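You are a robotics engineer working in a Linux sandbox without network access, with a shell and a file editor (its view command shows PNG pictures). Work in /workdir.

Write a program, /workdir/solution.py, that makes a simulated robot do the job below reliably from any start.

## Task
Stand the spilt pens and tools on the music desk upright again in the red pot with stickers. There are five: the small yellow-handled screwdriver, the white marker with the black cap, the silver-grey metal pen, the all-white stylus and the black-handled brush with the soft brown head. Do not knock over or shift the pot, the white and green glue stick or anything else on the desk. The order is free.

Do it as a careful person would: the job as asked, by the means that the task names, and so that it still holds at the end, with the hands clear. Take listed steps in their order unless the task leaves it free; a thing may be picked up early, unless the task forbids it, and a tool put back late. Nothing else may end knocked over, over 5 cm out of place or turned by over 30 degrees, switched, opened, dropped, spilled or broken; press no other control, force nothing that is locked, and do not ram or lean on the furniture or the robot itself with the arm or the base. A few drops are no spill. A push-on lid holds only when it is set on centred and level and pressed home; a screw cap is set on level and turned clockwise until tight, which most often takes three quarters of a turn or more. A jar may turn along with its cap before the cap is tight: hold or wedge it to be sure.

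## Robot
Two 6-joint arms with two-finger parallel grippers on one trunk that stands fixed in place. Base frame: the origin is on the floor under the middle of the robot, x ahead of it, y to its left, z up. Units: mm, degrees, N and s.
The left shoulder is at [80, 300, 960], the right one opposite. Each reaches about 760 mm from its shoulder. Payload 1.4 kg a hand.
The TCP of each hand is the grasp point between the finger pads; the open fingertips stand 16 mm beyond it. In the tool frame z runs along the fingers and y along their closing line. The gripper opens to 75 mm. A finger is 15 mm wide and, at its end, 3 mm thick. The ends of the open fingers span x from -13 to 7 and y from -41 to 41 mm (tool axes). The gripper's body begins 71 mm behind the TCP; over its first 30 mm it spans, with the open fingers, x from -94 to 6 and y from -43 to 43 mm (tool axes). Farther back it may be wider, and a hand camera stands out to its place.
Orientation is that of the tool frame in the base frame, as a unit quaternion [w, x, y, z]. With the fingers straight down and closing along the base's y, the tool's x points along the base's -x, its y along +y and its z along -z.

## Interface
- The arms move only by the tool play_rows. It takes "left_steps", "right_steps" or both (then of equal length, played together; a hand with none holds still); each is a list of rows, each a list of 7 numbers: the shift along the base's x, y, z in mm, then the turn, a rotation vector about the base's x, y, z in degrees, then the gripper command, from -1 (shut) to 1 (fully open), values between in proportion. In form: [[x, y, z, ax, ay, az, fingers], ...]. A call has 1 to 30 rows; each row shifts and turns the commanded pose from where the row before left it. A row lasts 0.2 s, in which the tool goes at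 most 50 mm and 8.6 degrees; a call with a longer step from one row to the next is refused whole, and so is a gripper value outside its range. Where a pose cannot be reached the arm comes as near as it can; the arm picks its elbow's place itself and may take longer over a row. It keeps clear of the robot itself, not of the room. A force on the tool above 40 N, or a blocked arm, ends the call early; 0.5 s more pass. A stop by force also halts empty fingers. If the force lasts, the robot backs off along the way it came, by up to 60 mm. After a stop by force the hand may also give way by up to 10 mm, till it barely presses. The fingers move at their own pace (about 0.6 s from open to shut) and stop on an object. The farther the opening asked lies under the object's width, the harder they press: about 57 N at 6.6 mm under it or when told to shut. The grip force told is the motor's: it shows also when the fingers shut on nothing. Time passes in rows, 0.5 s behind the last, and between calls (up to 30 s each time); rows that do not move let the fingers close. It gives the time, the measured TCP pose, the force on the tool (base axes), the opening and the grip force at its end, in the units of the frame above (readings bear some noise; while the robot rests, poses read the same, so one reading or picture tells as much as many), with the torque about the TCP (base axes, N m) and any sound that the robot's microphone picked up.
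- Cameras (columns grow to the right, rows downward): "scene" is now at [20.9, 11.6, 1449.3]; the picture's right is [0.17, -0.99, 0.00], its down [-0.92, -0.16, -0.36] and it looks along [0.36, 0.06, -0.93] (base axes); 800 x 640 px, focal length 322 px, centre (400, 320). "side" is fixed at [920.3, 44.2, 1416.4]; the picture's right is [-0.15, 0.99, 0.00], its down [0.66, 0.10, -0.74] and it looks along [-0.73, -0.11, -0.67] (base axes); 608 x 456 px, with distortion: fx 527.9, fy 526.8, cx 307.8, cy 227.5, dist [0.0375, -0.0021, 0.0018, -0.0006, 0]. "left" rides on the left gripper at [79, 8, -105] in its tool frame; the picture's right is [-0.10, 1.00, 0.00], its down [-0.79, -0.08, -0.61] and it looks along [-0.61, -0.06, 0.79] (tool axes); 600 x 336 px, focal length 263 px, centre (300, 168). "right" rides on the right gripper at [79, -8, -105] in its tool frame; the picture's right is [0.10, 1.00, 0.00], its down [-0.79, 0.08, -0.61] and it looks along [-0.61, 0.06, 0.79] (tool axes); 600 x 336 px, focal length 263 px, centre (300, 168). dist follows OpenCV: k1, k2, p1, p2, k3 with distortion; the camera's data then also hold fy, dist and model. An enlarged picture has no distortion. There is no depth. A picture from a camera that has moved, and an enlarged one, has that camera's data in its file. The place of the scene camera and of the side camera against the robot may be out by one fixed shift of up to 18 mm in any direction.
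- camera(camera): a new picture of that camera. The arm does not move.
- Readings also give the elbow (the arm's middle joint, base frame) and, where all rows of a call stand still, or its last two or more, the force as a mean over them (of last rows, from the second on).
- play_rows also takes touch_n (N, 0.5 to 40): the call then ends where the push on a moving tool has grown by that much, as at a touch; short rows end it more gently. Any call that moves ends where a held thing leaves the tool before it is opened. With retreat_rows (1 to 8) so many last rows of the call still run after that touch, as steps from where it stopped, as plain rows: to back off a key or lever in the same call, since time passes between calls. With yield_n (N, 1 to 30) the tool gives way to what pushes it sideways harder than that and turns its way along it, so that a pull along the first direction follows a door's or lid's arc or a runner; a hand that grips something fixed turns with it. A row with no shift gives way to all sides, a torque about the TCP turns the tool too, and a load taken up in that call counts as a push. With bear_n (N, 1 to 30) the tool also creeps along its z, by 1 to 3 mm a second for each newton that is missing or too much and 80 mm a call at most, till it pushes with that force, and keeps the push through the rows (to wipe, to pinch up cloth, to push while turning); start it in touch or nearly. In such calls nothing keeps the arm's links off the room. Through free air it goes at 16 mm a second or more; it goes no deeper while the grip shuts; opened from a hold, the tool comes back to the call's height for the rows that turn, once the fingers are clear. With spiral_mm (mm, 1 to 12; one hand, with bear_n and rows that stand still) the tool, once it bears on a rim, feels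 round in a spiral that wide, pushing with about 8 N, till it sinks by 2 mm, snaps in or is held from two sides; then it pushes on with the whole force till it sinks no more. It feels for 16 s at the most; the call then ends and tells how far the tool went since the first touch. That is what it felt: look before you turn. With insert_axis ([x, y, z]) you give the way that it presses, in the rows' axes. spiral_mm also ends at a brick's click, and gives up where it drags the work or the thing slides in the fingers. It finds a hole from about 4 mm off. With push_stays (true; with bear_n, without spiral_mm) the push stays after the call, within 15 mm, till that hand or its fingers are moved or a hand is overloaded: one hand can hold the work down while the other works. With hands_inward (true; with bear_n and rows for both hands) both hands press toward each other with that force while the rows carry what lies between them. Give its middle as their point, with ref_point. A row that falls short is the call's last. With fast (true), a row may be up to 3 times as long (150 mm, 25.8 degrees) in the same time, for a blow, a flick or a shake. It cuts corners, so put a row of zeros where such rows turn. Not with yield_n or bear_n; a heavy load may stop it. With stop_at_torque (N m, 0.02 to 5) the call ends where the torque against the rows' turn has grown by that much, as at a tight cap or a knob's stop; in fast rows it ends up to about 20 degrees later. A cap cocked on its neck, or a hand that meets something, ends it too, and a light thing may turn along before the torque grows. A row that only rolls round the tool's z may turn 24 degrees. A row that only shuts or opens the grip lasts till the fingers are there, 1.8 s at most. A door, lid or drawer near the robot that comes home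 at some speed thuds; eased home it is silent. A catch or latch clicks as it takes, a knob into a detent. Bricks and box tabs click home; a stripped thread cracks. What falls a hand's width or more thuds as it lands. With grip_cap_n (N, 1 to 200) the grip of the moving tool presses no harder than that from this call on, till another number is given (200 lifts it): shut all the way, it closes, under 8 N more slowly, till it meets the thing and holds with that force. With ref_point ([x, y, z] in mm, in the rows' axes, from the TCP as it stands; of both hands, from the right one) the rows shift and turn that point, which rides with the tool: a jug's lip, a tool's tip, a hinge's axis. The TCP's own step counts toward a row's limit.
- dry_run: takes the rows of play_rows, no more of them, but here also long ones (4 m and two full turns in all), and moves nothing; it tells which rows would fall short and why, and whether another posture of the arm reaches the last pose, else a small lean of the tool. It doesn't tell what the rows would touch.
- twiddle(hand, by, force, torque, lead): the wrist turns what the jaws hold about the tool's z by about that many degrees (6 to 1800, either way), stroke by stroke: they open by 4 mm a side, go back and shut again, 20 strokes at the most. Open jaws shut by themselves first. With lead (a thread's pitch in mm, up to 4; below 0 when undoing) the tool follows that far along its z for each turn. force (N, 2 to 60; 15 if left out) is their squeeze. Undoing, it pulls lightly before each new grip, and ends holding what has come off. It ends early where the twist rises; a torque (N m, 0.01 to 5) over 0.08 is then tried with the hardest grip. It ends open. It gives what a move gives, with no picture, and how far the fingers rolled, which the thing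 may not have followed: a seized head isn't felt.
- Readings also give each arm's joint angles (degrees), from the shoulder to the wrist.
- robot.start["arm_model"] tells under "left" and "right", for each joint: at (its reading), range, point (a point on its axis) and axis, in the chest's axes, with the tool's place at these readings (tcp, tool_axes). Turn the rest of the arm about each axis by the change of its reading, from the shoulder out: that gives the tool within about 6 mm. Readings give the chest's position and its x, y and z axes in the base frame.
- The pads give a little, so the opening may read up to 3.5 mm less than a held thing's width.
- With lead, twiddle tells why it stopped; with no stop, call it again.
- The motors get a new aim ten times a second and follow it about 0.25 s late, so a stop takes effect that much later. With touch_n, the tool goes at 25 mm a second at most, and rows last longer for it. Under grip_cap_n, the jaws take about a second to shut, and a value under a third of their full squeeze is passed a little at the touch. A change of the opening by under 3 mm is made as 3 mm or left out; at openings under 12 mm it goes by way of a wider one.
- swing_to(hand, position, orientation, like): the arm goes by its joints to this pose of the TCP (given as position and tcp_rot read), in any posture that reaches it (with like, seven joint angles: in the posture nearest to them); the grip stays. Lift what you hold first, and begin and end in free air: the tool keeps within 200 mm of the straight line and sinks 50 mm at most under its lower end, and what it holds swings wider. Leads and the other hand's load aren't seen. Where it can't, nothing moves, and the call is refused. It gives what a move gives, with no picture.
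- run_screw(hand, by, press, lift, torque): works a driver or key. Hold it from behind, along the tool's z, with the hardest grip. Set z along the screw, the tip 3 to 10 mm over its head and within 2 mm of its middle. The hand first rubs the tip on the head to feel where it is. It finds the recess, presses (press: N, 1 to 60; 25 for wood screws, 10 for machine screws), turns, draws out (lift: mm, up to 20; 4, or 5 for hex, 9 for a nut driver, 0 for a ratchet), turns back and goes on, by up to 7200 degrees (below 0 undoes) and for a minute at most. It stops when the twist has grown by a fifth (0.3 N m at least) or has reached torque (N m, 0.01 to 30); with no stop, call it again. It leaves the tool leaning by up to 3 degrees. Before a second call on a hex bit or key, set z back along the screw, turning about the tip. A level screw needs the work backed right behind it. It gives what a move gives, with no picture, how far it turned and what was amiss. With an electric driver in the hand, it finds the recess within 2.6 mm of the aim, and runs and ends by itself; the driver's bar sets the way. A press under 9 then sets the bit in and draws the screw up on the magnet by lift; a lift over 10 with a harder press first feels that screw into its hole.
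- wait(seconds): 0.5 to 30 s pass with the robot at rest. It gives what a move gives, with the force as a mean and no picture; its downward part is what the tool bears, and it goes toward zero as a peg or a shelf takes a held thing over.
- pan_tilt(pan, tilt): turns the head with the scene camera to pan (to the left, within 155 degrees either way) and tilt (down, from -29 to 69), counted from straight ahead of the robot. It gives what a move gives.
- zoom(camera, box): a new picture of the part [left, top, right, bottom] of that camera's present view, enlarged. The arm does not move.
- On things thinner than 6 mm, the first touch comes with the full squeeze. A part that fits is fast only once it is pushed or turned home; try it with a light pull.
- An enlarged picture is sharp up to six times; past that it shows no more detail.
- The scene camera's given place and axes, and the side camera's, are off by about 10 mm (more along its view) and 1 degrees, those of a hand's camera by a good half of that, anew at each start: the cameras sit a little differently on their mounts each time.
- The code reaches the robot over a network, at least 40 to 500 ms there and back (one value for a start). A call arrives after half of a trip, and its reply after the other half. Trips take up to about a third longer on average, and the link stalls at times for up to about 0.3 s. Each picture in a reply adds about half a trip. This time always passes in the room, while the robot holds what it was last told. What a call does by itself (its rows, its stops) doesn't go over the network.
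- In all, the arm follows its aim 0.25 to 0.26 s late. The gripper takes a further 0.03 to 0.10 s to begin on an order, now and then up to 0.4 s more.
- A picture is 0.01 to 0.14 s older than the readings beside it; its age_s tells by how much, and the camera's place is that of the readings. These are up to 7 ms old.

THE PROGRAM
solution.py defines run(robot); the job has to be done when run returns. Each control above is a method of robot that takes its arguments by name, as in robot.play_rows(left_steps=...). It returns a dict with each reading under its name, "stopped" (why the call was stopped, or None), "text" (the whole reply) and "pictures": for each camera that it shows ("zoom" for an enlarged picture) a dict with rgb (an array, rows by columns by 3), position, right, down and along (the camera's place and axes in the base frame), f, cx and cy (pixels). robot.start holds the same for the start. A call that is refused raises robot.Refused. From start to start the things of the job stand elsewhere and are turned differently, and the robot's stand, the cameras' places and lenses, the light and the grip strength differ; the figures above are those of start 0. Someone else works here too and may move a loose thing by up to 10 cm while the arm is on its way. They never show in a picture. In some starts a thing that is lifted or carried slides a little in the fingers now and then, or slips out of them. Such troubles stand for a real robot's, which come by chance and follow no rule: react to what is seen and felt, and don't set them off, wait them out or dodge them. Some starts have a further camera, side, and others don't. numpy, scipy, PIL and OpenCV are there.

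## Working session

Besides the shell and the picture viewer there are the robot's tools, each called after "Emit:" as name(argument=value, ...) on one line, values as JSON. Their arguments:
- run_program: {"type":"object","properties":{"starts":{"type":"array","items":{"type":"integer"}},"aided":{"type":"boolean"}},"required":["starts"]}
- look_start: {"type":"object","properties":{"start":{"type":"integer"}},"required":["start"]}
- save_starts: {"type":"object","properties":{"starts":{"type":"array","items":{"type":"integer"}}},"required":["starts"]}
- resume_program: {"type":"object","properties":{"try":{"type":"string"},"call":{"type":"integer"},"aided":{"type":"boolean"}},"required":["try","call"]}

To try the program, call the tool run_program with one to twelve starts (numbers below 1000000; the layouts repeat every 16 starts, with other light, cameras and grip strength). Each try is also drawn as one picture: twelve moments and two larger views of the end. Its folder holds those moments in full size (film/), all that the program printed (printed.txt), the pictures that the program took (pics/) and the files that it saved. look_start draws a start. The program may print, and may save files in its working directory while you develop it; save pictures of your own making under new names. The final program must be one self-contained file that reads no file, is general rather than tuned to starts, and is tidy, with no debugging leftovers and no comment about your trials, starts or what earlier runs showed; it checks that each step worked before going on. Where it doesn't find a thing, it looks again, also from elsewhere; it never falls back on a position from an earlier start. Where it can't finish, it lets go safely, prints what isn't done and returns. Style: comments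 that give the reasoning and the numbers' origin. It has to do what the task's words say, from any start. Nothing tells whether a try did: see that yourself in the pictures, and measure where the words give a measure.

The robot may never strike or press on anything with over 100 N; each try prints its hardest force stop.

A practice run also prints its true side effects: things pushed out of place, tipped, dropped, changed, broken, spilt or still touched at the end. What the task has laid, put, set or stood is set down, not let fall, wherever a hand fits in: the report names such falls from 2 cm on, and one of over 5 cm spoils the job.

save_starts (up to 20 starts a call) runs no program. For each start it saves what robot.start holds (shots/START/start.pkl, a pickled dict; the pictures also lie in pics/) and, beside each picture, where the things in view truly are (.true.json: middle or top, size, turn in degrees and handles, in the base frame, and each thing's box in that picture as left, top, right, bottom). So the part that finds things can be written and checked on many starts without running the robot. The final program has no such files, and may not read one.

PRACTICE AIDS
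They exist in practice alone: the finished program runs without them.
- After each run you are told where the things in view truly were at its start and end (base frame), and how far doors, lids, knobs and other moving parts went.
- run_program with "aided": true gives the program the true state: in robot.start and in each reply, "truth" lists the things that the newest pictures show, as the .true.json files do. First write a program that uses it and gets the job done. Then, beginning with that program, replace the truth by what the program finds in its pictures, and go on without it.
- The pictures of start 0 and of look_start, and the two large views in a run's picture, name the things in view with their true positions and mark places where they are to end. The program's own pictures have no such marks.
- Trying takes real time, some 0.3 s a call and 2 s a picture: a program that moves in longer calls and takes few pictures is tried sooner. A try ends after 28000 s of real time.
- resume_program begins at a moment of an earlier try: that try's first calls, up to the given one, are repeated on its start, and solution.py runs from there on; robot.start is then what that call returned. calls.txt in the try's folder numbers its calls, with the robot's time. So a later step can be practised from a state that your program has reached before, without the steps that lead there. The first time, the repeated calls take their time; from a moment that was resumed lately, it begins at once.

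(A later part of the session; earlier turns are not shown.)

```bash
cd /workdir && wc -l parts/* && cat parts/d_plan.py
```

```text
  132 parts/a_head.py
  425 parts/b_vision.py
  231 parts/c_arm.py
  377 parts/d_plan.py
  424 parts/e_job.py
   34 parts/xbase.py
   63 parts/z_dev.py
 1686 total
# --------------------------------------------------------------------------
# Planning
# --------------------------------------------------------------------------

FILLED_POT_TOP = POT_FLOOR_Z + 140.0        # how high the pens in it stand
HOVER = 70.0                                # over a grip: where the hand first looks at it
TIP_OVER_RIM = 45.0                         # of a carried thing; with its hand level, an arm may be 30 mm too low

# A pen comes to rest with its lower end at the pot's wall, leaning across the middle.  Stood side by side along
# the near wall, all lean to the far side, and each leaves the way in free for the next.  From the pot's axis:
FOOT_PLACES = np.array([(-22, 0, 0), (-20, 12, 0), (-20, -12, 0), (-10, 21, 0), (-10, -21, 0)], float)
FAR_SIDE = np.array([22.0, 0.0, 0.0])
RELEASE = 12.0                              # by how much the fingers open in the pot

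# A pose has a slack of 1 with these margins; they cover the errors that are left after a look.
FIRM_MARGIN, LOOSE_MARGIN = 15.0, 4.0


class Desk:
    """The head camera's map: the pot, the things that lie about, and the room between all that stands there."""

    def __init__(self, view, in_pot, filled, earlier=None):
        self.view, self.filled = view, filled
        self.pot = find_pot(view)
        if self.pot is None:
            raise Setback("the pot is not in view")
        known = view.outline(pot_corners(self.pot, filled), 3)
        view.seen[known] = 0
        self.glue = find_glue(view)
        if self.glue is None and earlier is not None:
            self.glue = earlier.glue        # the things in the pot may have come to hide it
        if self.glue is not None:
            known |= view.outline(glue_corners(self.glue), 5)
        view.seen[known] = 0
        self.lying = find_lying(view, KINDS, unlikely=in_pot)
        for thing in self.lying:
            for centre, radius in zip(*thing.balls()):
                known |= view.outline(centre + ring(radius + 6.0, 0.0, np.arange(0, 360, 45)), 1)

        def on_map(image):
            return (view.sample(image.astype(np.float32), MAP_POINTS) > 0.5).astype(np.uint8)

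        def cleaned(mask):
            return cv2.morphologyEx(mask, cv2.MORPH_OPEN, np.ones((4, 4), np.uint8))

        def distance_to(mask):
            return CELL * cv2.distanceTransform(1 - mask, cv2.DIST_L2, 5)

        wood = cleaned(on_map(view.maps["wood"]))
        _, labels, stats, _ = cv2.connectedComponentsWithStats(wood, connectivity=4)
        wood = (labels == 1 + np.argmax(stats[1:, cv2.CC_STAT_AREA])).astype(np.uint8)
        self.beyond = self._beyond_edges(wood)
        # Whatever is neither wood, nor known, nor beyond the desk's edge is taken to stand on it.
        self.to_clutter = distance_to(cleaned((1 - wood) & (1 - on_map(known)) & (self.beyond < -4.0)))
        self.to_cover = distance_to(cleaned(1 - wood))

    def names(self):
        return {thing.kind.name for thing in self.lying}

    @staticmethod
    def _beyond_edges(wood):
        """For each cell, how far it lies beyond the desk's free edges, at its front and at its right."""
        hull = cv2.approxPolyDP(cv2.convexHull(np.argwhere(wood).astype(np.int32)), 4.0, True)[:, 0]
        corners = MAP_POINTS[hull[:, 0], hull[:, 1]]
        beyond = np.full(wood.shape, -1000.0, np.float32)
        for one, other in zip(corners, np.roll(corners, 1, axis=0)):
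            outward = unit(np.cross(other - one, UP))
            outward *= np.sign(outward @ (one - corners.mean(axis=0)))
            if np.linalg.norm(other - one) > 120.0 and outward @ level(-157.0) > 0.0:
                beyond = np.maximum(beyond, (MAP_POINTS - one) @ outward)
        return beyond

    @staticmethod
    def at(layer, points):
        """A map layer's values under some points."""
        rows = np.clip((points[..., 0] - MAP_X[0]) / CELL, 0, len(MAP_X) - 1).round().astype(int)
        columns = np.clip((points[..., 1] - MAP_Y[0]) / CELL, 0, len(MAP_Y) - 1).round().astype(int)
        return layer[rows, columns]

    def to_firm(self, points, pot_open=False):
        """Distances to what must not be touched.  With pot_open the pot counts as its wall alone."""
        def column(beside, top):
            return to_block(beside, points[..., 2] - top)

        def from_axis(centre):
            return np.hypot(points[..., 0] - centre[0], points[..., 1] - centre[1])

        # The mouse and the keyboards are under 60 mm high; past them, 660 mm out, the shelves rise.
        clutter_top = DESK_Z + 60.0 + 1.5 * np.maximum(from_axis((0, 0)) - 660.0, 0)
        gaps = [column(self.at(self.to_clutter, points), clutter_top), to_plate(points)]
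        if pot_open:
            # To touch the rim from above does no harm, so it needs only half the margin.
            gaps.append(column(abs(from_axis(self.pot) - POT_RADIUS + 2.0) - 2.0, POT_RIM_Z) + FIRM_MARGIN / 2)
        else:
            gaps.append(column(from_axis(self.pot) - POT_RADIUS, POT_RIM_Z))
            if self.filled:
                gaps.append(column(from_axis(self.pot + FAR_SIDE) - POT_RADIUS + 4.0, FILLED_POT_TOP))
        if self.glue is not None:
            gaps.append(column(from_axis(self.glue) - GLUE_RADIUS - 5.0, DESK_Z + GLUE_HEIGHT))
        return np.min(gaps, axis=0)

    def to_loose(self, points, but):
        """Distances to the things that lie about, but for the kind given."""
        gaps = np.full(points.shape[:-1], 1000.0)
        for thing in self.lying:
            if but is None or thing.kind.name != but.name:
                along = np.clip((points - thing.foot) @ thing.axis, 0, thing.kind.length)
                radius = np.interp(along, *np.transpose([((a + b) / 2, d / 2) for a, b, d, _ in thing.kind.parts]))
                gaps = np.minimum(gaps, np.linalg.norm(points - thing.at(along), axis=-1) - radius)
        return gaps

    def slack(self, arm, position, rotation, gap, kind, pot_open=False):
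        """How well the arm, which is to hold this kind, can be at some poses: 1 or more with all margins kept."""
        joints, spare = arm.solve(position, rotation)
        slack = np.array(spare)
        within = slack > 0
        centres, radii = arm.balls(joints[within], gap)
        points = centres - arm.map_shift
        over_desk = np.where(radii > 7.0, points[..., 2] - DESK_Z, np.inf)      # the fingers' ends may touch it
        firm = np.min([self.to_firm(points, pot_open), over_desk, to_plate(centres) - PLATE_BERTH], axis=0) - radii
        loose = self.to_loose(points, kind) - radii
        room = np.minimum(firm / FIRM_MARGIN, loose / LOOSE_MARGIN).min(axis=-1)
        slack[within] = np.minimum(slack[within], room)
        return slack


@dataclass(frozen=True)
class Grip:
    """A way to hold a lying thing, with the hand's camera toward its lower end."""
    arm: Arm
    flipped: bool       # whether the thing's top counts as its lower end
    at: float           # from the lower end
    tilt: float         # of the fingers from straight down, toward the lower end
    roll: float         # about the thing's axis
    play: float         # between the thing and each finger as they come down
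    skew: float = 0.0   # of the hand about the vertical, in a tight spot; the closing fingers turn the thing as far

    def girth(self, thing):
        """The fingers slope back over the next 20 mm, where the thing may be thicker."""
        return max(thing.kind.diameter(self.at), thing.kind.diameter(self.at + 20.0))

    def gap(self, thing):
        skew = np.radians(abs(self.skew))
        return min(self.girth(thing) / np.cos(skew) + 34.0 * np.tan(skew) + 2.0 * self.play, FULL_GAP)

    def square(self):
        return replace(self, skew=0.0)

    def facing(self, thing):
        return thing.reversed() if self.flipped else thing

    def pose(self, thing, height=0.0):
        """The TCP's pose for a thing (or many) that already faces the right way."""
        x = -level(thing.bearing + self.skew)
        upright = np.stack([x, np.cross(-UP, x), np.broadcast_to(-UP, x.shape)], axis=-1)
        rotation = upright @ turned((1, 0, 0), self.roll) @ turned((0, 1, 0), self.tilt)
        point = thing.at(self.at) * (1, 1, 0) + (DESK_Z + 6.0 + height) * UP
        return point - rotation @ PAD_POINT, rotation

    def aside(self, thing):
        """How far the arm now is to one side of its pose for a thing."""
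        return abs((self.pose(thing)[0] - self.arm.position) @ np.cross(UP, thing.axis))

    def load(self, thing):
        """The thing in the tool frame, once it is held."""
        position, rotation = self.square().pose(thing)
        return Thing(thing.kind, (thing.foot - position) @ rotation, thing.axis @ rotation)

    def merit(self, desk, thing):
        """The least slack on the way down (2 is plenty), less a little for a narrow gap or an odd angle."""
        thing = self.facing(thing).shifted(self.arm.map_shift)
        slack = np.min([desk.slack(self.arm, *self.pose(thing, height), self.gap(thing), thing.kind)
                        for height in (0.0, HOVER / 2, HOVER)], axis=0)
        # The hand's camera must see the spot past the pot.
        position, rotation = self.pose(thing, 16.0)
        sight = np.linspace(position + rotation @ CAMERA_IN_TOOL, thing.at(self.at), 9)[1:-1] - self.arm.map_shift
        slack = np.minimum(slack, desk.to_firm(sight).min(axis=0) / 8.0 + 0.2)
        if self.skew:
            centres, radii = thing.balls()
            swept = np.array([(centres - thing.at(self.at)) @ turned(UP, share * self.skew).T for share in (0.5, 1.0)])
            swept += thing.at(self.at) - self.arm.map_shift
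            slack = min(slack, (np.minimum(desk.to_firm(swept), desk.to_loose(swept, thing.kind)) - radii).min() / 8.0)
        oddness = abs(self.tilt - 12.0) / 100 + abs(self.roll) / 60 + (10.0 - self.play) / 25 + abs(self.skew) / 150
        return soft_limit(slack) - oddness


@dataclass(frozen=True)
class Standing:
    """A way to hold a thing in the pot."""
    place: int          # among FOOT_PLACES
    azimuth: float      # where the fingers point
    lean: float         # of the thing's top, toward the far side
    drop: float         # of its lower end to the pot's floor, since a tip that presses on it drags the pot along

    @property
    def axis(self):
        return unit(UP + np.tan(np.radians(self.lean)) * unit(FAR_SIDE - FOOT_PLACES[self.place]))

    @property
    def way(self):
        """The lower end's line, for each mm of height: through the mouth's middle, clear of the others' tops."""
        return UP + np.tan(np.radians(8.0)) * unit(FAR_SIDE - FOOT_PLACES[self.place])

    def rotation(self, load):
        def frame(axis, ahead):
            sideways = unit(np.cross(axis, ahead))
            return np.stack([axis, sideways, np.cross(axis, sideways)], axis=-1)

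        return frame(self.axis, level(self.azimuth)) @ frame(load.axis, np.array([0.0, 0.0, 1.0])).T

    def foot(self, over_rim=None):
        """The thing's lower end from the middle of the rim: at the last, or at some height on its way there."""
        foot = FOOT_PLACES[self.place] + (POT_FLOOR_Z + self.drop - POT_RIM_Z) * UP
        return foot if over_rim is None else foot + (over_rim - foot[2]) * self.way


def soft_limit(slack):
    """Slack counts in full up to 1, and by a third from there to 2.5."""
    return np.minimum(slack, 1.0) + np.clip(slack - 1.0, 0.0, 1.5) / 3


def best_standing(desk, arm, load, count):
    """The best way for an arm to stand its load in the pot after count others, and its merit."""
    options = [Standing(count, *values) for values in product(range(-90, 91, 10), (9.0, 14.0, 19.0), (6.0, 11.0))]
    rotations = np.array([option.rotation(load) for option in options])
    rim = desk.pot + POT_RIM_Z * UP + arm.map_shift
    positions, raised = (rim + [option.foot(height) for option in options] - rotations @ load.foot
                         for height in (None, TIP_OVER_RIM))
    gap = load.kind.diameter(load.kind.grip) + RELEASE
    slack = np.min([desk.slack(arm, where, rotations, gap, load.kind, pot_open=True)
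                    for where in (positions, (positions + raised) / 2, raised)], axis=0)
    # The head must see the thing's lower half past the arm.
    centres, radii = arm.balls(arm.solve(raised, rotations)[0], 10.0)
    eye = desk.view.origin + arm.map_shift
    sights = unit(raised + np.array([rotations @ load.at(s) for s in (0.0, 30.0, 60.0)]) - eye)[:, :, None]
    in_sight = (np.linalg.norm(np.cross(centres - eye, sights), axis=-1) - radii).min(axis=(0, 2)) / 12.0
    oddness = [abs(o.lean - 13.0) / 40 + (o.drop - 6.0) / 40 + abs(o.azimuth) / 600 for o in options]
    merits = soft_limit(np.minimum(slack, in_sight)) - oddness
    return options[np.argmax(merits)], merits.max()


def pot_grips(desk, arms, thing, count):
    """The grips at a thing's upper end from which it can be stood in the pot, each with that step's merit."""
    grips = []
    for arm, tilt in product(arms, (-10.0, 0.0, 10.0, 20.0)):
        grip = Grip(arm, False, thing.kind.grip, tilt, 0.0, 10.0)
        merit = best_standing(desk, arm, grip.load(thing), count)[1]
        if merit > 0:
            grips += [(replace(grip, flipped=flipped, roll=roll, play=play), merit) for flipped, roll, play in
                      product((False, True)[:1 + thing.kind.either_way], (0.0, -8.0, 8.0), (10.0, 6.0))]
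    return grips


def joint_merit(*merits):
    """The worst step counts most."""
    return 0.75 * np.min(merits, axis=0) + 0.25 * np.mean(merits, axis=0)


def shunned(grip, thing, failed):
    """What a grip loses in merit because ones much like it have failed.  Those are (arm, point, axis) each."""
    thing = grip.facing(thing)
    return 0.3 * sum(arm is grip.arm and np.linalg.norm(point - thing.at(grip.at)) < 20.0 and axis @ thing.axis > 0.7
                     for arm, point, axis in failed)


def urgency(desk, grip, thing):
    """What a plan gains because its grip is so near the pot that there will be less room once things stand in it."""
    later = copy(desk)
    later.filled = True
    return 0.0 if grip is None else min(grip.merit(desk, thing) - grip.merit(later, thing), 0.3)


def plan_direct(desk, arms, thing, count, failed):
    """The best grip to take a thing straight to the pot, no place to lay it first, and the merit."""
    rated = [(grip, grip.merit(desk, thing), merit) for grip, merit in pot_grips(desk, arms, thing, count)]
    plans = [(grip, None, joint_merit(first, then) - shunned(grip, thing, failed))
             for grip, first, then in rated if first > 0]
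    return max(plans, key=lambda plan: plan[2], default=(None, None, -np.inf))


def free_places(desk, thing):
    """Many places (as one Thing) where a thing could lie on bare wood, and the room round each."""
    options = grid(np.arange(240, 620, 20), np.arange(-200, 240, 20), np.arange(0, 360, 15))
    axes = level(options[:, 2])
    feet = np.c_[options[:, :2], np.full(len(options), thing.foot[2])] - axes * thing.kind.length / 2
    room = np.min([np.minimum(desk.at(desk.to_cover, feet + s * axes), desk.to_firm(feet + s * axes))
                   - thing.kind.diameter(s) / 2 for s in np.linspace(0, thing.kind.length, 9)], axis=0)
    best = np.argsort(-room)[:1500]
    best = best[room[best] > 8.0]
    return Thing(thing.kind, feet[best], axes[best]), room[best]


def plan_move(desk, arms, thing, count, failed):
    """The best grip, and place, to lay a thing down where it can be taken to the pot; and their merit."""
    places, room = free_places(desk, thing)
    onward = [(grip, merit) for grip, merit in pot_grips(desk, arms, thing, count) if grip.roll == 0 and grip.play > 8]
    if len(room) == 0 or not onward:
        return None, None, -np.inf
    then = np.max([np.minimum(grip.merit(desk, places), merit) for grip, merit in onward], axis=0)
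    then = np.minimum(then, soft_limit(room / 22.0))
    best = np.argsort(-then)[:300]
    places, then = Thing(thing.kind, places.foot[best], places.axis[best]), then[best]
    length = thing.kind.length
    holds = [s for s in np.arange(22.0, length - 11.0, 12.0)
             if thing.kind.diameter(s - 6.0) > 8.5 and thing.kind.diameter(s + 6.0) < 20.0]
    stances = [*product((0.0, -8.0, 8.0), (10.0, 6.0), (0.0,)), *product((0.0,), (9.0,), (-45.0, -25.0, 25.0, 45.0))]
    grips = [Grip(arm, flipped, length - at if flipped else at, tilt, *stance) for arm, flipped, at, tilt, stance in
             product(arms, (False, True), holds, (-25.0, -10.0, 0.0, 10.0, 20.0), stances)]
    # A grip near the middle keeps the thing level.
    first = np.array([grip.merit(desk, thing) - abs(grip.at - length / 2) / 600 for grip in grips])
    losses = np.array([shunned(grip, thing, failed) for grip in grips])
    plans = [(None, None, -np.inf)]
    for arm, flipped in product(arms, (False, True)):
        for n in [n for n in np.argsort(losses - first) if grips[n].arm is arm and grips[n].flipped == flipped][:4]:
            steps = np.full(len(then), first[n]), grips[n].square().merit(desk, places), then
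            merits = joint_merit(*steps) - np.linalg.norm(places.middle - thing.middle, axis=1) / 3000 - losses[n]
            merits[np.min(steps, axis=0) < 0] = -np.inf
            best = np.argmax(merits)
            plans.append((grips[n], Thing(thing.kind, places.foot[best], places.axis[best]), merits[best]))
    return max(plans, key=lambda plan: plan[2])


def plan_path(desk, arm, goal):
    """Joint waypoints from where the arm is to a goal, by way of two points in between.

    The two are found by drawing many at random, ever closer round the best so
    far.  A path costs by its length and by how near it comes to anything.  As
    the pot may be moved meanwhile, a hand rises over its height before it goes
    far; but a load, in case it slips, no higher than its way's higher end.
    """
    shares = np.linspace(0, 1, 8, endpoint=False)[:, None]
    kind = None if arm.load is None else arm.load.kind

    def paths(vias):
        stops = [np.broadcast_to(arm.joints, vias[:, 0].shape), vias[:, 0], vias[:, 1],
                 np.broadcast_to(goal, vias[:, 0].shape)]
        legs = [a[:, None] + shares * (b - a)[:, None] for a, b in zip(stops, stops[1:])]
        return np.concatenate(legs + [stops[-1][:, None]], axis=1)

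    def lowest(centres, radii):
        return (centres[..., 2] - radii).min(axis=-1)

    ends = np.array([arm.joints, goal])
    cruise = (FILLED_POT_TOP if desk.filled else POT_RIM_Z) + 20.0
    if arm.load is not None:
        cruise = min(cruise, lowest(*arm.balls(ends, arm.gap, arm.load)).max())

    def judge(joints):
        centres, radii = arm.balls(joints, max(arm.gap, arm.opening), arm.load)
        points = centres - arm.map_shift
        room = (np.min([desk.to_firm(points), desk.to_loose(points, kind), points[..., 2] - DESK_Z,
                        to_plate(centres) - PLATE_BERTH + 10.0], axis=0) - radii).min(axis=-1)
        position, rotation = arm.chain(joints)[:2]
        near = np.maximum(45.0 - room, 0.0) ** 2 / 40
        if arm.load is not None:
            middle = position + rotation @ arm.load.middle - arm.map_shift
            near += np.maximum(desk.at(desk.beyond, middle) + 50.0, 0) / 10 + (middle[..., 2] - DESK_Z) / 200
        low = np.maximum(cruise - lowest(centres, radii), 0.0) / 8
        steps = np.linalg.norm(np.diff(centres, axis=1), axis=-1).max(axis=-1)
        across = np.linalg.norm(np.diff(position[..., :2], axis=1), axis=-1)
        near, low = ((v[:, 1:] + v[:, :-1]) / 2 for v in (near, low))
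        return (steps * (1.0 + near) + steps ** 2 / 60 + across * low).sum(axis=1), room

    random = np.random.default_rng(0)
    positions, rotations = arm.chain(ends)[:2]
    rises = np.maximum(cruise - lowest(*arm.balls(ends, arm.gap, arm.load)), 0.0)
    seeds = np.array([np.linspace(*ends, 4)[1:3], arm.solve(positions + rises[:, None] * UP, rotations)[0]])
    for spread in (14.0, 10.0, 6.0, 4.0, 2.0):
        vias = seeds + spread * random.normal(size=(90 // len(seeds), *seeds.shape)) * (0.7, 0.7, 1.0, 1.2, 1.0, 1.0)
        vias = np.clip(np.concatenate([*vias, seeds]), JOINT_LOW + JOINT_MARGIN, JOINT_HIGH - JOINT_MARGIN)
        costs, room = judge(paths(vias))
        seeds, room = vias[[np.argmin(costs)]], room[np.argmin(costs)]
    if room.min() < min(10.0, room[0] - 3.0, room[-1] - 3.0):
        raise Setback(f"the {arm.side} arm has no free way")
    return paths(seeds)[0, 2::2]
```

```bash
cd /workdir && cat parts/e_job.py
```

```text
# --------------------------------------------------------------------------
# The job
# --------------------------------------------------------------------------

HEAD_PAN, HEAD_TILT = 0.0, 58.0     # puts the work space in the middle of the head's picture
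LOOK_Z = POT_RIM_Z + 50.0           # of the TCP for a first look: over all things, however the map errs
GOOD_ENOUGH = 0.55                  # a plan's merit: some 8 mm from what stands, 2 mm from what lies
TOUCH_DOWN = np.arange(4.0, -25.0, -4.0)     # heights over the desk, as read, at which to feel for it
LOOK_OVER_RIM = 45.0                # of the fingers, where their camera is about level with the rim
LEAST_ADDED = 150.0                 # mm2; a pen shows some 700 in the pot's mouth
MAX_STEPS = 20
# The short screwdriver is best put in first and the brush, whose head is in the way, last.
TURNS = (("screwdriver",), ("marker", "metal pen", "stylus"), ("brush",))


def note(*args, **kwargs):
    pass


class Job:
    def __init__(self, robot):
        self.robot = robot
        self.arms = [Arm(robot, "right"), Arm(robot, "left")]
        self.bearings = {}          # for each arm that has got them: its first map_shift
        self.in_pot = set()         # names
        self.failed = []            # the grips that led to a setback
        self.desk = None
        self.pot_spot = None        # the middle of the pot's close-ups
        self.pot_before = None      # the close-up of the last survey
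        robot.pan_tilt(pan=HEAD_PAN, tilt=HEAD_TILT)
        self.wide = View(robot.camera(camera="scene")["pictures"]["scene"])

    # ---- looking from the head ----

    def enlarged(self, corners, wood=None):
        """A view from the head that just takes in the given points."""
        pixels = self.wide.pixels(corners)
        box = [int(v) for v in (*pixels.min(axis=0), *pixels.max(axis=0))]
        return View(self.robot.zoom(camera="scene", box=box)["pictures"]["zoom"], wood)

    def pot_view(self):
        """The pot, and the room over it for a thing that is held there."""
        around = np.arange(0, 360, 90)
        corners = [ring(90.0, POT_RIM_Z, around), ring(70.0, POT_RIM_Z + 120.0, around), ring(70.0, DESK_Z, around)]
        return self.enlarged(self.pot_spot + np.concatenate(corners), self.desk.view.wood)

    def pot_in(self, view):
        """The pot's axis in a close-up, which must bear out the map."""
        pot = find_pot(view, self.desk.pot)
        if pot is None or np.linalg.norm(pot - self.desk.pot) > 12.0:
            raise Setback("the pot is not where it was")
        return pot

    def survey(self, handled=None):
        """Map the desk, with both arms at home, and see whether the thing last handled is now in the pot."""
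        earlier, view = self.desk, self.enlarged(grid((170.0, 760.0), (-230.0, 300.0), (DESK_Z,)))
        self.desk = Desk(view, self.in_pot, bool(self.in_pot) or handled is not None, earlier)
        note("survey", desk=self.desk)
        if self.pot_spot is None or np.linalg.norm(self.desk.pot - self.pot_spot) > 25.0:
            self.pot_spot, self.pot_before = self.desk.pot, None
        before, self.pot_before = self.pot_before, self.pot_view()
        self.in_pot -= self.desk.names()
        gone = set() if handled is None else earlier.names() - self.desk.names()
        if gone:
            # If that thing still lies there, the fingers took its neighbour for it.
            name = handled.name if handled.name in gone else min(gone)
            self.in_pot.add(name)
            if before is not None and added_to_pot(self.pot_before, before, self.desk.pot) < LEAST_ADDED:
                self.in_pot.remove(name)

    # ---- moving ----

    def travel(self, arm, position, rotation):
        joints, spare = arm.solve(position, rotation)
        if spare < 0:
            raise Setback(f"the {arm.side} arm cannot reach {position.round()}")
        arm.follow(plan_path(self.desk, arm, joints), pace=30.0)

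    def go_home(self, arm):
        arm.follow(plan_path(self.desk, arm, arm.home), pace=40.0)

    def lookouts(self, arm):
        """Poses well above the desk, the ways that the camera faces from them, and their slack."""
        options = grid(np.arange(300, 560, 20), np.arange(-160, 200, 20), np.arange(-80, 81, 20))
        positions = np.c_[options[:, :2], np.full(len(options), LOOK_Z)]
        ahead = level(options[:, 2])
        rotations = np.stack([-ahead, np.cross(UP, ahead), np.broadcast_to(-UP, ahead.shape)], axis=-1)
        return positions, rotations, ahead, self.desk.slack(arm, positions, rotations, 0.0, None)

    def get_bearings(self, arm):
        """From well above the desk, learn how an arm's camera sits and how far the head's map is out for it."""
        desk = self.desk
        positions, rotations, ahead, slack = self.lookouts(arm)
        # The camera sees the desk 90 mm past the fingertips, and should find bare wood there.
        behind = positions + 90.0 * ahead
        merits = np.minimum(np.minimum(slack / 2, desk.at(desk.to_cover, behind) / 30), 1.0)
        for thing in desk.lying:
            off = np.linalg.norm((thing.middle - positions + 20.0 * ahead)[:, :2], axis=1)
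            merits += 0.1 * ramp(off, 220.0, 60.0)
        arm.set_fingers(0.0)
        for _ in range(3):
            best = np.argmax(merits)
            merits[np.linalg.norm(behind - behind[best], axis=1) < 35.0] = -np.inf
            self.travel(arm, positions[best], rotations[best])
            arm.camera_shift = np.zeros(3)
            view = arm.look()
            shift = find_camera_shift(view, arm.position, arm.rotation)
            note("bearings", arm=arm, view=view, shift=shift)
            if shift is None:
                continue
            view.origin = view.origin + arm.rotation @ shift
            map_shift = find_shift(view, desk.lying, arm.map_shift)
            if map_shift is not None:
                arm.camera_shift, arm.map_shift, self.bearings[arm] = shift, map_shift, map_shift
                return
        raise Setback(f"the {arm.side} hand's camera does not bear out the map")

    def orient(self):
        """Get the bearings of the arms that have none yet, best while all five things lie there to go by."""
        for arm in self.arms:
            if arm not in self.bearings:
                # The head's own error is the most of a map_shift, so one arm's tells roughly the other's.
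                arm.map_shift = next(iter(self.bearings.values()), np.zeros(3))
                try:
                    self.get_bearings(arm)
                except Setback as trouble:
                    print(trouble)
                insist(lambda: self.go_home(arm))
                insist(self.survey)

    def search(self):
        """Look with the hands for things that the head does not see: behind the pot, then over the whole desk."""
        desk = self.desk
        missing = [kind for kind in KINDS if kind.name not in self.in_pot]
        behind_pot = desk.pot + 90.0 * unit(desk.pot)
        for spot, arm in product((behind_pot, np.array([400.0, 40.0, 0.0])), self.arms):
            positions, rotations, ahead, slack = self.lookouts(arm)
            off = np.linalg.norm((positions + 30.0 * ahead - spot - arm.map_shift)[:, :2], axis=1)
            best = np.argmax(np.minimum(slack, 1.5) - off / 300)
            try:
                arm.set_fingers(FULL_GAP)
                self.travel(arm, positions[best], rotations[best])
                view = arm.look()
                desk.lying = [thing.shifted(-arm.map_shift) for thing in find_lying(view, missing, 0.55)]
                note("search", arm=arm, view=view, found=desk.lying)
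            except Setback as trouble:
                print(trouble)
            insist(lambda: self.go_home(arm))
            if desk.lying:
                return

    # ---- taking and laying down ----

    def look_down(self, arm):
        """A view from a hand that is about to go down.  No red must show where the map has free room."""
        view, desk = arm.look(), self.desk
        around = np.arange(0, 360, 30)
        pot = np.concatenate([ring(POT_RADIUS + 30.0, z, around) for z in (DESK_Z, POT_RIM_Z + 10.0)])
        red = view.maps["red"] * ~view.outline(desk.pot + arm.map_shift + pot, 1)
        free = (desk.to_clutter > 25.0) & (desk.beyond < 0)
        stray = view.sample(red, MAP_POINTS + arm.map_shift)[free].sum() * CELL ** 2
        note("stray", stray=stray)
        if stray > 1000.0:      # mm2; the whole pot covers over 5000
            raise Setback("the pot is not where it was")
        return view

    def take(self, grip, mapped):
        """Steer the fingers onto a thing by the hand's camera, grip it and lift it."""
        arm = grip.arm
        thing = grip.facing(mapped).shifted(arm.map_shift)
        arm.set_fingers(grip.gap(thing))
        self.travel(arm, *grip.pose(thing, HOVER))
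        view = self.look_down(arm)
        seen, score = fit_lying(view, thing, bar_pattern(thing.kind, grip.at - 85.0), grip.at, (28, 28, 9), (4, 2, 3))
        note("hover", arm=arm, view=view, thing=seen, guess=thing, score=score)
        if score < 0.4:
            raise Setback("it is not where it was")
        arm.map_shift = arm.map_shift + seen.at(grip.at) - thing.at(grip.at)
        thing = seen
        # Sideways first, while the hand is still high.
        arm.line(*grip.pose(thing, HOVER - 15.0))
        for height in (30.0, 16.0, 16.0, 16.0):
            arm.line(*grip.pose(thing, height))
            thing = self.sight(grip, thing)
            if height < 20.0 and grip.aside(thing) < 0.4 * grip.play:
                break
        position, rotation = grip.pose(thing)
        if not arm.lower(position, rotation, TOUCH_DOWN) or arm.position[2] > position[2] + 22.0:
            raise Setback("the fingers do not meet the desk where it should be")
        desk_z = arm.position[2] - position[2]
        thing = self.sight(grip, thing.shifted(desk_z * UP))
        if grip.aside(thing) > grip.play + 1.5:
            raise Setback("a finger has come down on it")
        arm.set_fingers(0.0)
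        note("gripped", arm=arm, desk_z=desk_z, aside=grip.aside(thing))
        # The pads give by up to 3.5 mm, and the brush tapers.
        if not 0.5 * thing.kind.diameter(grip.at) < arm.gap < grip.girth(thing) + 3.0:
            raise Setback("the fingers missed it")
        # The fingers have centred the thing and turned it parallel to them, but where they hold it is as seen.
        at = (arm.position + arm.rotation @ PAD_POINT - thing.foot) @ thing.axis
        arm.load = replace(grip, at=at).load(thing.shifted(-desk_z * UP))
        arm.withdraw(HOVER * UP)
        note("lifted", arm=arm, at=at)
        if not arm.holds():
            raise Setback("it slipped out of the fingers")

    def sight(self, grip, thing):
        """Look again, from close by, at the stretch of a thing that is to be gripped."""
        view = grip.arm.look()
        pattern = bar_pattern(thing.kind, grip.at - 62.0, grip.at + 28.0, pitch=3.0)
        seen, score = fit_lying(view, thing, pattern, grip.at, (10, 7, 4), (2, 1, 2))
        note("sight", arm=grip.arm, view=view, thing=seen, guess=thing, score=score)
        if score < 0.35:
            raise Setback("it is no longer under the fingers")
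        return seen

    def lay(self, grip, place, look=True):
        """Lay the load down on the desk."""
        arm = grip.arm
        place = grip.facing(place).shifted(arm.map_shift)
        self.travel(arm, *grip.pose(place, HOVER))
        if look:
            self.look_down(arm)
        arm.line(*grip.pose(place, 16.0))
        arm.lower(*grip.pose(place), TOUCH_DOWN)
        arm.set_fingers(grip.gap(place))
        arm.load = None
        arm.withdraw(HOVER * UP)

    # ---- standing a thing in the pot ----

    def aim(self, arm, count):
        """Carry the load over the pot and steer its lower end by the head camera.

        Gives the way to stand it, and the middle of the rim in the arm's frame.
        """
        desk, shift = self.desk, arm.map_shift + arm.sag * UP
        at = float((PAD_POINT - arm.load.foot) @ arm.load.axis)
        standing = best_standing(desk, arm, arm.load, count)[0]
        rotation = standing.rotation(arm.load)
        over = desk.pot + POT_RIM_Z * UP + standing.foot(TIP_OVER_RIM)
        # It stops short at first: against the pot's empty inside the tip shows best.
        self.travel(arm, over + shift - 20.0 * level(0.0) - rotation @ arm.load.foot, rotation)
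        sightings = []
        for _ in range(6):
            view = self.pot_view()
            pot = self.pot_in(view)
            mark_changes(view, self.pot_before)
            sightings.append((view, arm.held().shifted(-shift), arm.rotation[:, 1]))
            held, turn, score = find_held(sightings[-2:], at)
            note("over", arm=arm, view=view, thing=held, score=score, pot=pot, standing=standing, read=arm.held())
            if score < 0.3 or not arm.holds():
                raise Setback("it is not seen over the pot")
            if abs(turn) > 8.0:     # more than the arm's own error: it has turned between the fingers
                axis = turned((0, 1, 0), turn) @ arm.load.axis
                arm.load = Thing(arm.load.kind, arm.load.at(at) - at * axis, axis)
                sightings = []
                standing = best_standing(desk, arm, arm.load, count)[0]
                rotation = standing.rotation(arm.load)
            rim = pot + POT_RIM_Z * UP + arm.held().foot - held.foot
            position = rim + standing.foot(TIP_OVER_RIM) - rotation @ arm.load.foot
            if np.linalg.norm(position - arm.position) < 10.0 and len(sightings) > 1:
                return standing, rim
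            arm.line(position, rotation, pace=10.0)
        raise Setback("its lower end does not settle over the pot")

    def stand(self, arm):
        """Lower the load into the pot, and let go just over its floor."""
        desk = self.desk
        standing, rim = self.aim(arm, len(self.in_pot))
        sight = unit(desk.pot + (POT_RIM_Z + TIP_OVER_RIM) * UP - desk.view.origin)
        pot_axes, measured = np.eye(3), False

        def goal(height=0.0):
            rotation = standing.rotation(arm.load)
            return rim + pot_axes @ standing.foot() + height * standing.way - rotation @ arm.load.foot, rotation

        def over_goal():
            return arm.position[2] - goal()[0][2]

        def sink(to):
            heights = np.linspace(over_goal(), to, max(int((over_goal() - to) / 9.0), 0) + 2)[1:]
            return arm.lower(*goal(), heights, standing.way)

        # Where its end lands on one of the others, it is drawn up and tried at another place.
        clear = POT_RIM_Z + 20.0 - POT_FLOOR_Z
        for allowed in (16.0, 16.0, 30.0, 30.0):
            arm.line(*goal(clear), pace=10.0)
            touched = False
            for over_rim in (LOOK_OVER_RIM, LOOK_OVER_RIM - 12.0):
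                if measured or touched:
                    break
                touched = sink(rim[2] + over_rim - (goal()[0] + goal()[1] @ PAD_POINT)[2])
                if arm.position[2] < rim[2] + LOOK_OVER_RIM + 20.0:
                    found = find_rim(arm.look(at_desk=False), rim, arm.held().foot, sight)
                    if found is not None:
                        (rim, pot_axes), measured, touched = found, True, False
                        note("inside", error=goal(over_goal())[0] - arm.position, over=over_goal(), sag=rim[2] - POT_RIM_Z, arm=arm)
                        # Sideways, head and hand each err by some 7 mm, so the mean of the two is better than either.
                        rim = rim - 0.5 * (goal(over_goal())[0] - arm.position)
                        arm.sag = rim[2] - POT_RIM_Z
                        arm.line(*goal(over_goal()), pace=6.0, pressing=True)
            # Without that measure, only a touch tells where the floor is.
            touched = touched or sink(0.0 if measured else -25.0)
            over_floor = over_goal() + standing.drop
            note("in", arm=arm, short=over_floor, place=standing.place, touched=touched, view=self.pot_view())
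            if over_floor < allowed:
                break
            arm.line(*goal(clear), pace=10.0)
            standing = replace(standing, place=(standing.place + 3) % len(FOOT_PLACES))
        else:
            raise Setback("it does not go down to the pot's floor")
        if not measured:
            self.pot_in(self.pot_view())
        if not arm.holds():
            raise Setback("it slipped out of the fingers")
        arm.set_fingers(arm.gap + RELEASE)
        arm.load = None
        desk.filled = True
        arm.withdraw(10.0 * UP - 5.0 * level(standing.azimuth))
        arm.withdraw(25.0 * UP - 45.0 * level(standing.azimuth))

    # ---- the order of things ----

    def choose(self):
        """The next thing, the grip for it, and where to lay it first (None: it goes straight to the pot)."""
        plans = []
        for names in TURNS:
            too_soon = 0.6 * (names is TURNS[-1] and len(self.desk.lying) > 1)
            for planner, cost in ((plan_direct, too_soon), (plan_move, too_soon + 0.15)):
                for thing in (thing for thing in self.desk.lying if thing.kind.name in names):
                    grip, place, merit = planner(self.desk, list(self.bearings), thing, len(self.in_pot), self.failed)
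                    plans.append((merit - cost + urgency(self.desk, grip, thing), thing, grip, place))
                note("plans", plans=[(t.kind.name, g, m) for m, t, g, _ in plans])
                merit, *best = max(plans, key=lambda plan: plan[0], default=(-np.inf,))
                if merit >= GOOD_ENOUGH:
                    note("choice", thing=best[0], grip=best[1], place=best[2], merit=merit)
                    return best
        if merit == -np.inf:
            raise Setback("no hand has room to take what is left")
        note("choice", thing=best[0], grip=best[1], place=best[2], merit=merit)
        return best

    def step(self):
        """Bring one thing to the pot, or to a better place; after a setback, leave things safe."""
        thing, grip, place = self.choose()
        arm = grip.arm
        try:
            self.take(grip, thing)
            if place is None:
                self.stand(arm)
                self.in_pot.add(thing.kind.name)        # until the survey says otherwise
            else:
                self.lay(grip.square(), place)
        except Setback as trouble:
            print(f"{thing.kind.name}: {trouble}")
            note("setback", trouble=trouble, arm=arm)
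            self.failed.append((arm, grip.facing(thing).at(grip.at), grip.facing(thing).axis))
            insist(lambda: self.back_off(grip, thing))
            arm.map_shift = self.bearings[arm]
        insist(lambda: self.go_home(arm))
        return thing.kind

    def back_off(self, grip, thing):
        """Get clear of the desk and the pot, and lay what is still held back where it came from."""
        arm = grip.arm
        arm.read(self.robot.wait(seconds=0.5))
        if arm.holds():
            held = arm.held().shifted(-arm.map_shift)
            if np.linalg.norm((held.foot - self.desk.pot)[:2]) < POT_RADIUS + 30.0 and held.axis[2] > 0.7:
                arm.withdraw(max(POT_RIM_Z + TIP_OVER_RIM + arm.sag - held.foot[2], 0.0) * held.axis)
            self.lay(grip, thing, look=False)
        else:
            arm.load = None
            arm.set_fingers(grip.gap(grip.facing(thing)))
            arm.withdraw(max(DESK_Z + HOVER - arm.position[2], 0.0) * UP)

    def work(self):
        insist(self.survey)
        for _ in range(MAX_STEPS):
            if self.desk.lying:
                self.orient()
            if len(self.in_pot) < len(KINDS) and not self.desk.lying:
                self.search()
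            if not self.desk.lying:
                return
            handled = self.step()
            insist(lambda: self.survey(handled))

    def let_go(self):
        """Set down where it is whatever is still held, and lift the hands clear."""
        for arm in self.arms:
            try:
                if arm.holds():
                    lowest = arm.held().balls()[0][:, 2].min()
                    arm.lower(arm.position, arm.rotation, np.arange(-8.0, DESK_Z - lowest - 30.0, -8.0))
                    arm.set_fingers(arm.gap + RELEASE)
                    arm.load = None
                arm.withdraw(max(LOOK_Z - arm.position[2], 0.0) * UP)
            except (Setback, self.robot.Refused) as trouble:
                print(trouble)


def insist(action):
    """Try something up to three times."""
    for _ in range(2):
        try:
            return action()
        except Setback as trouble:
            print(trouble)
    return action()


def run(robot):
    job = Job(robot)
    try:
        job.work()
    except (Setback, robot.Refused) as trouble:
        print("Giving up:", trouble)
        job.let_go()
    left = [kind.name for kind in KINDS if kind.name not in job.in_pot]
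    print("Not in the pot: " + ", ".join(left) if left else "All five stand in the pot.")
```

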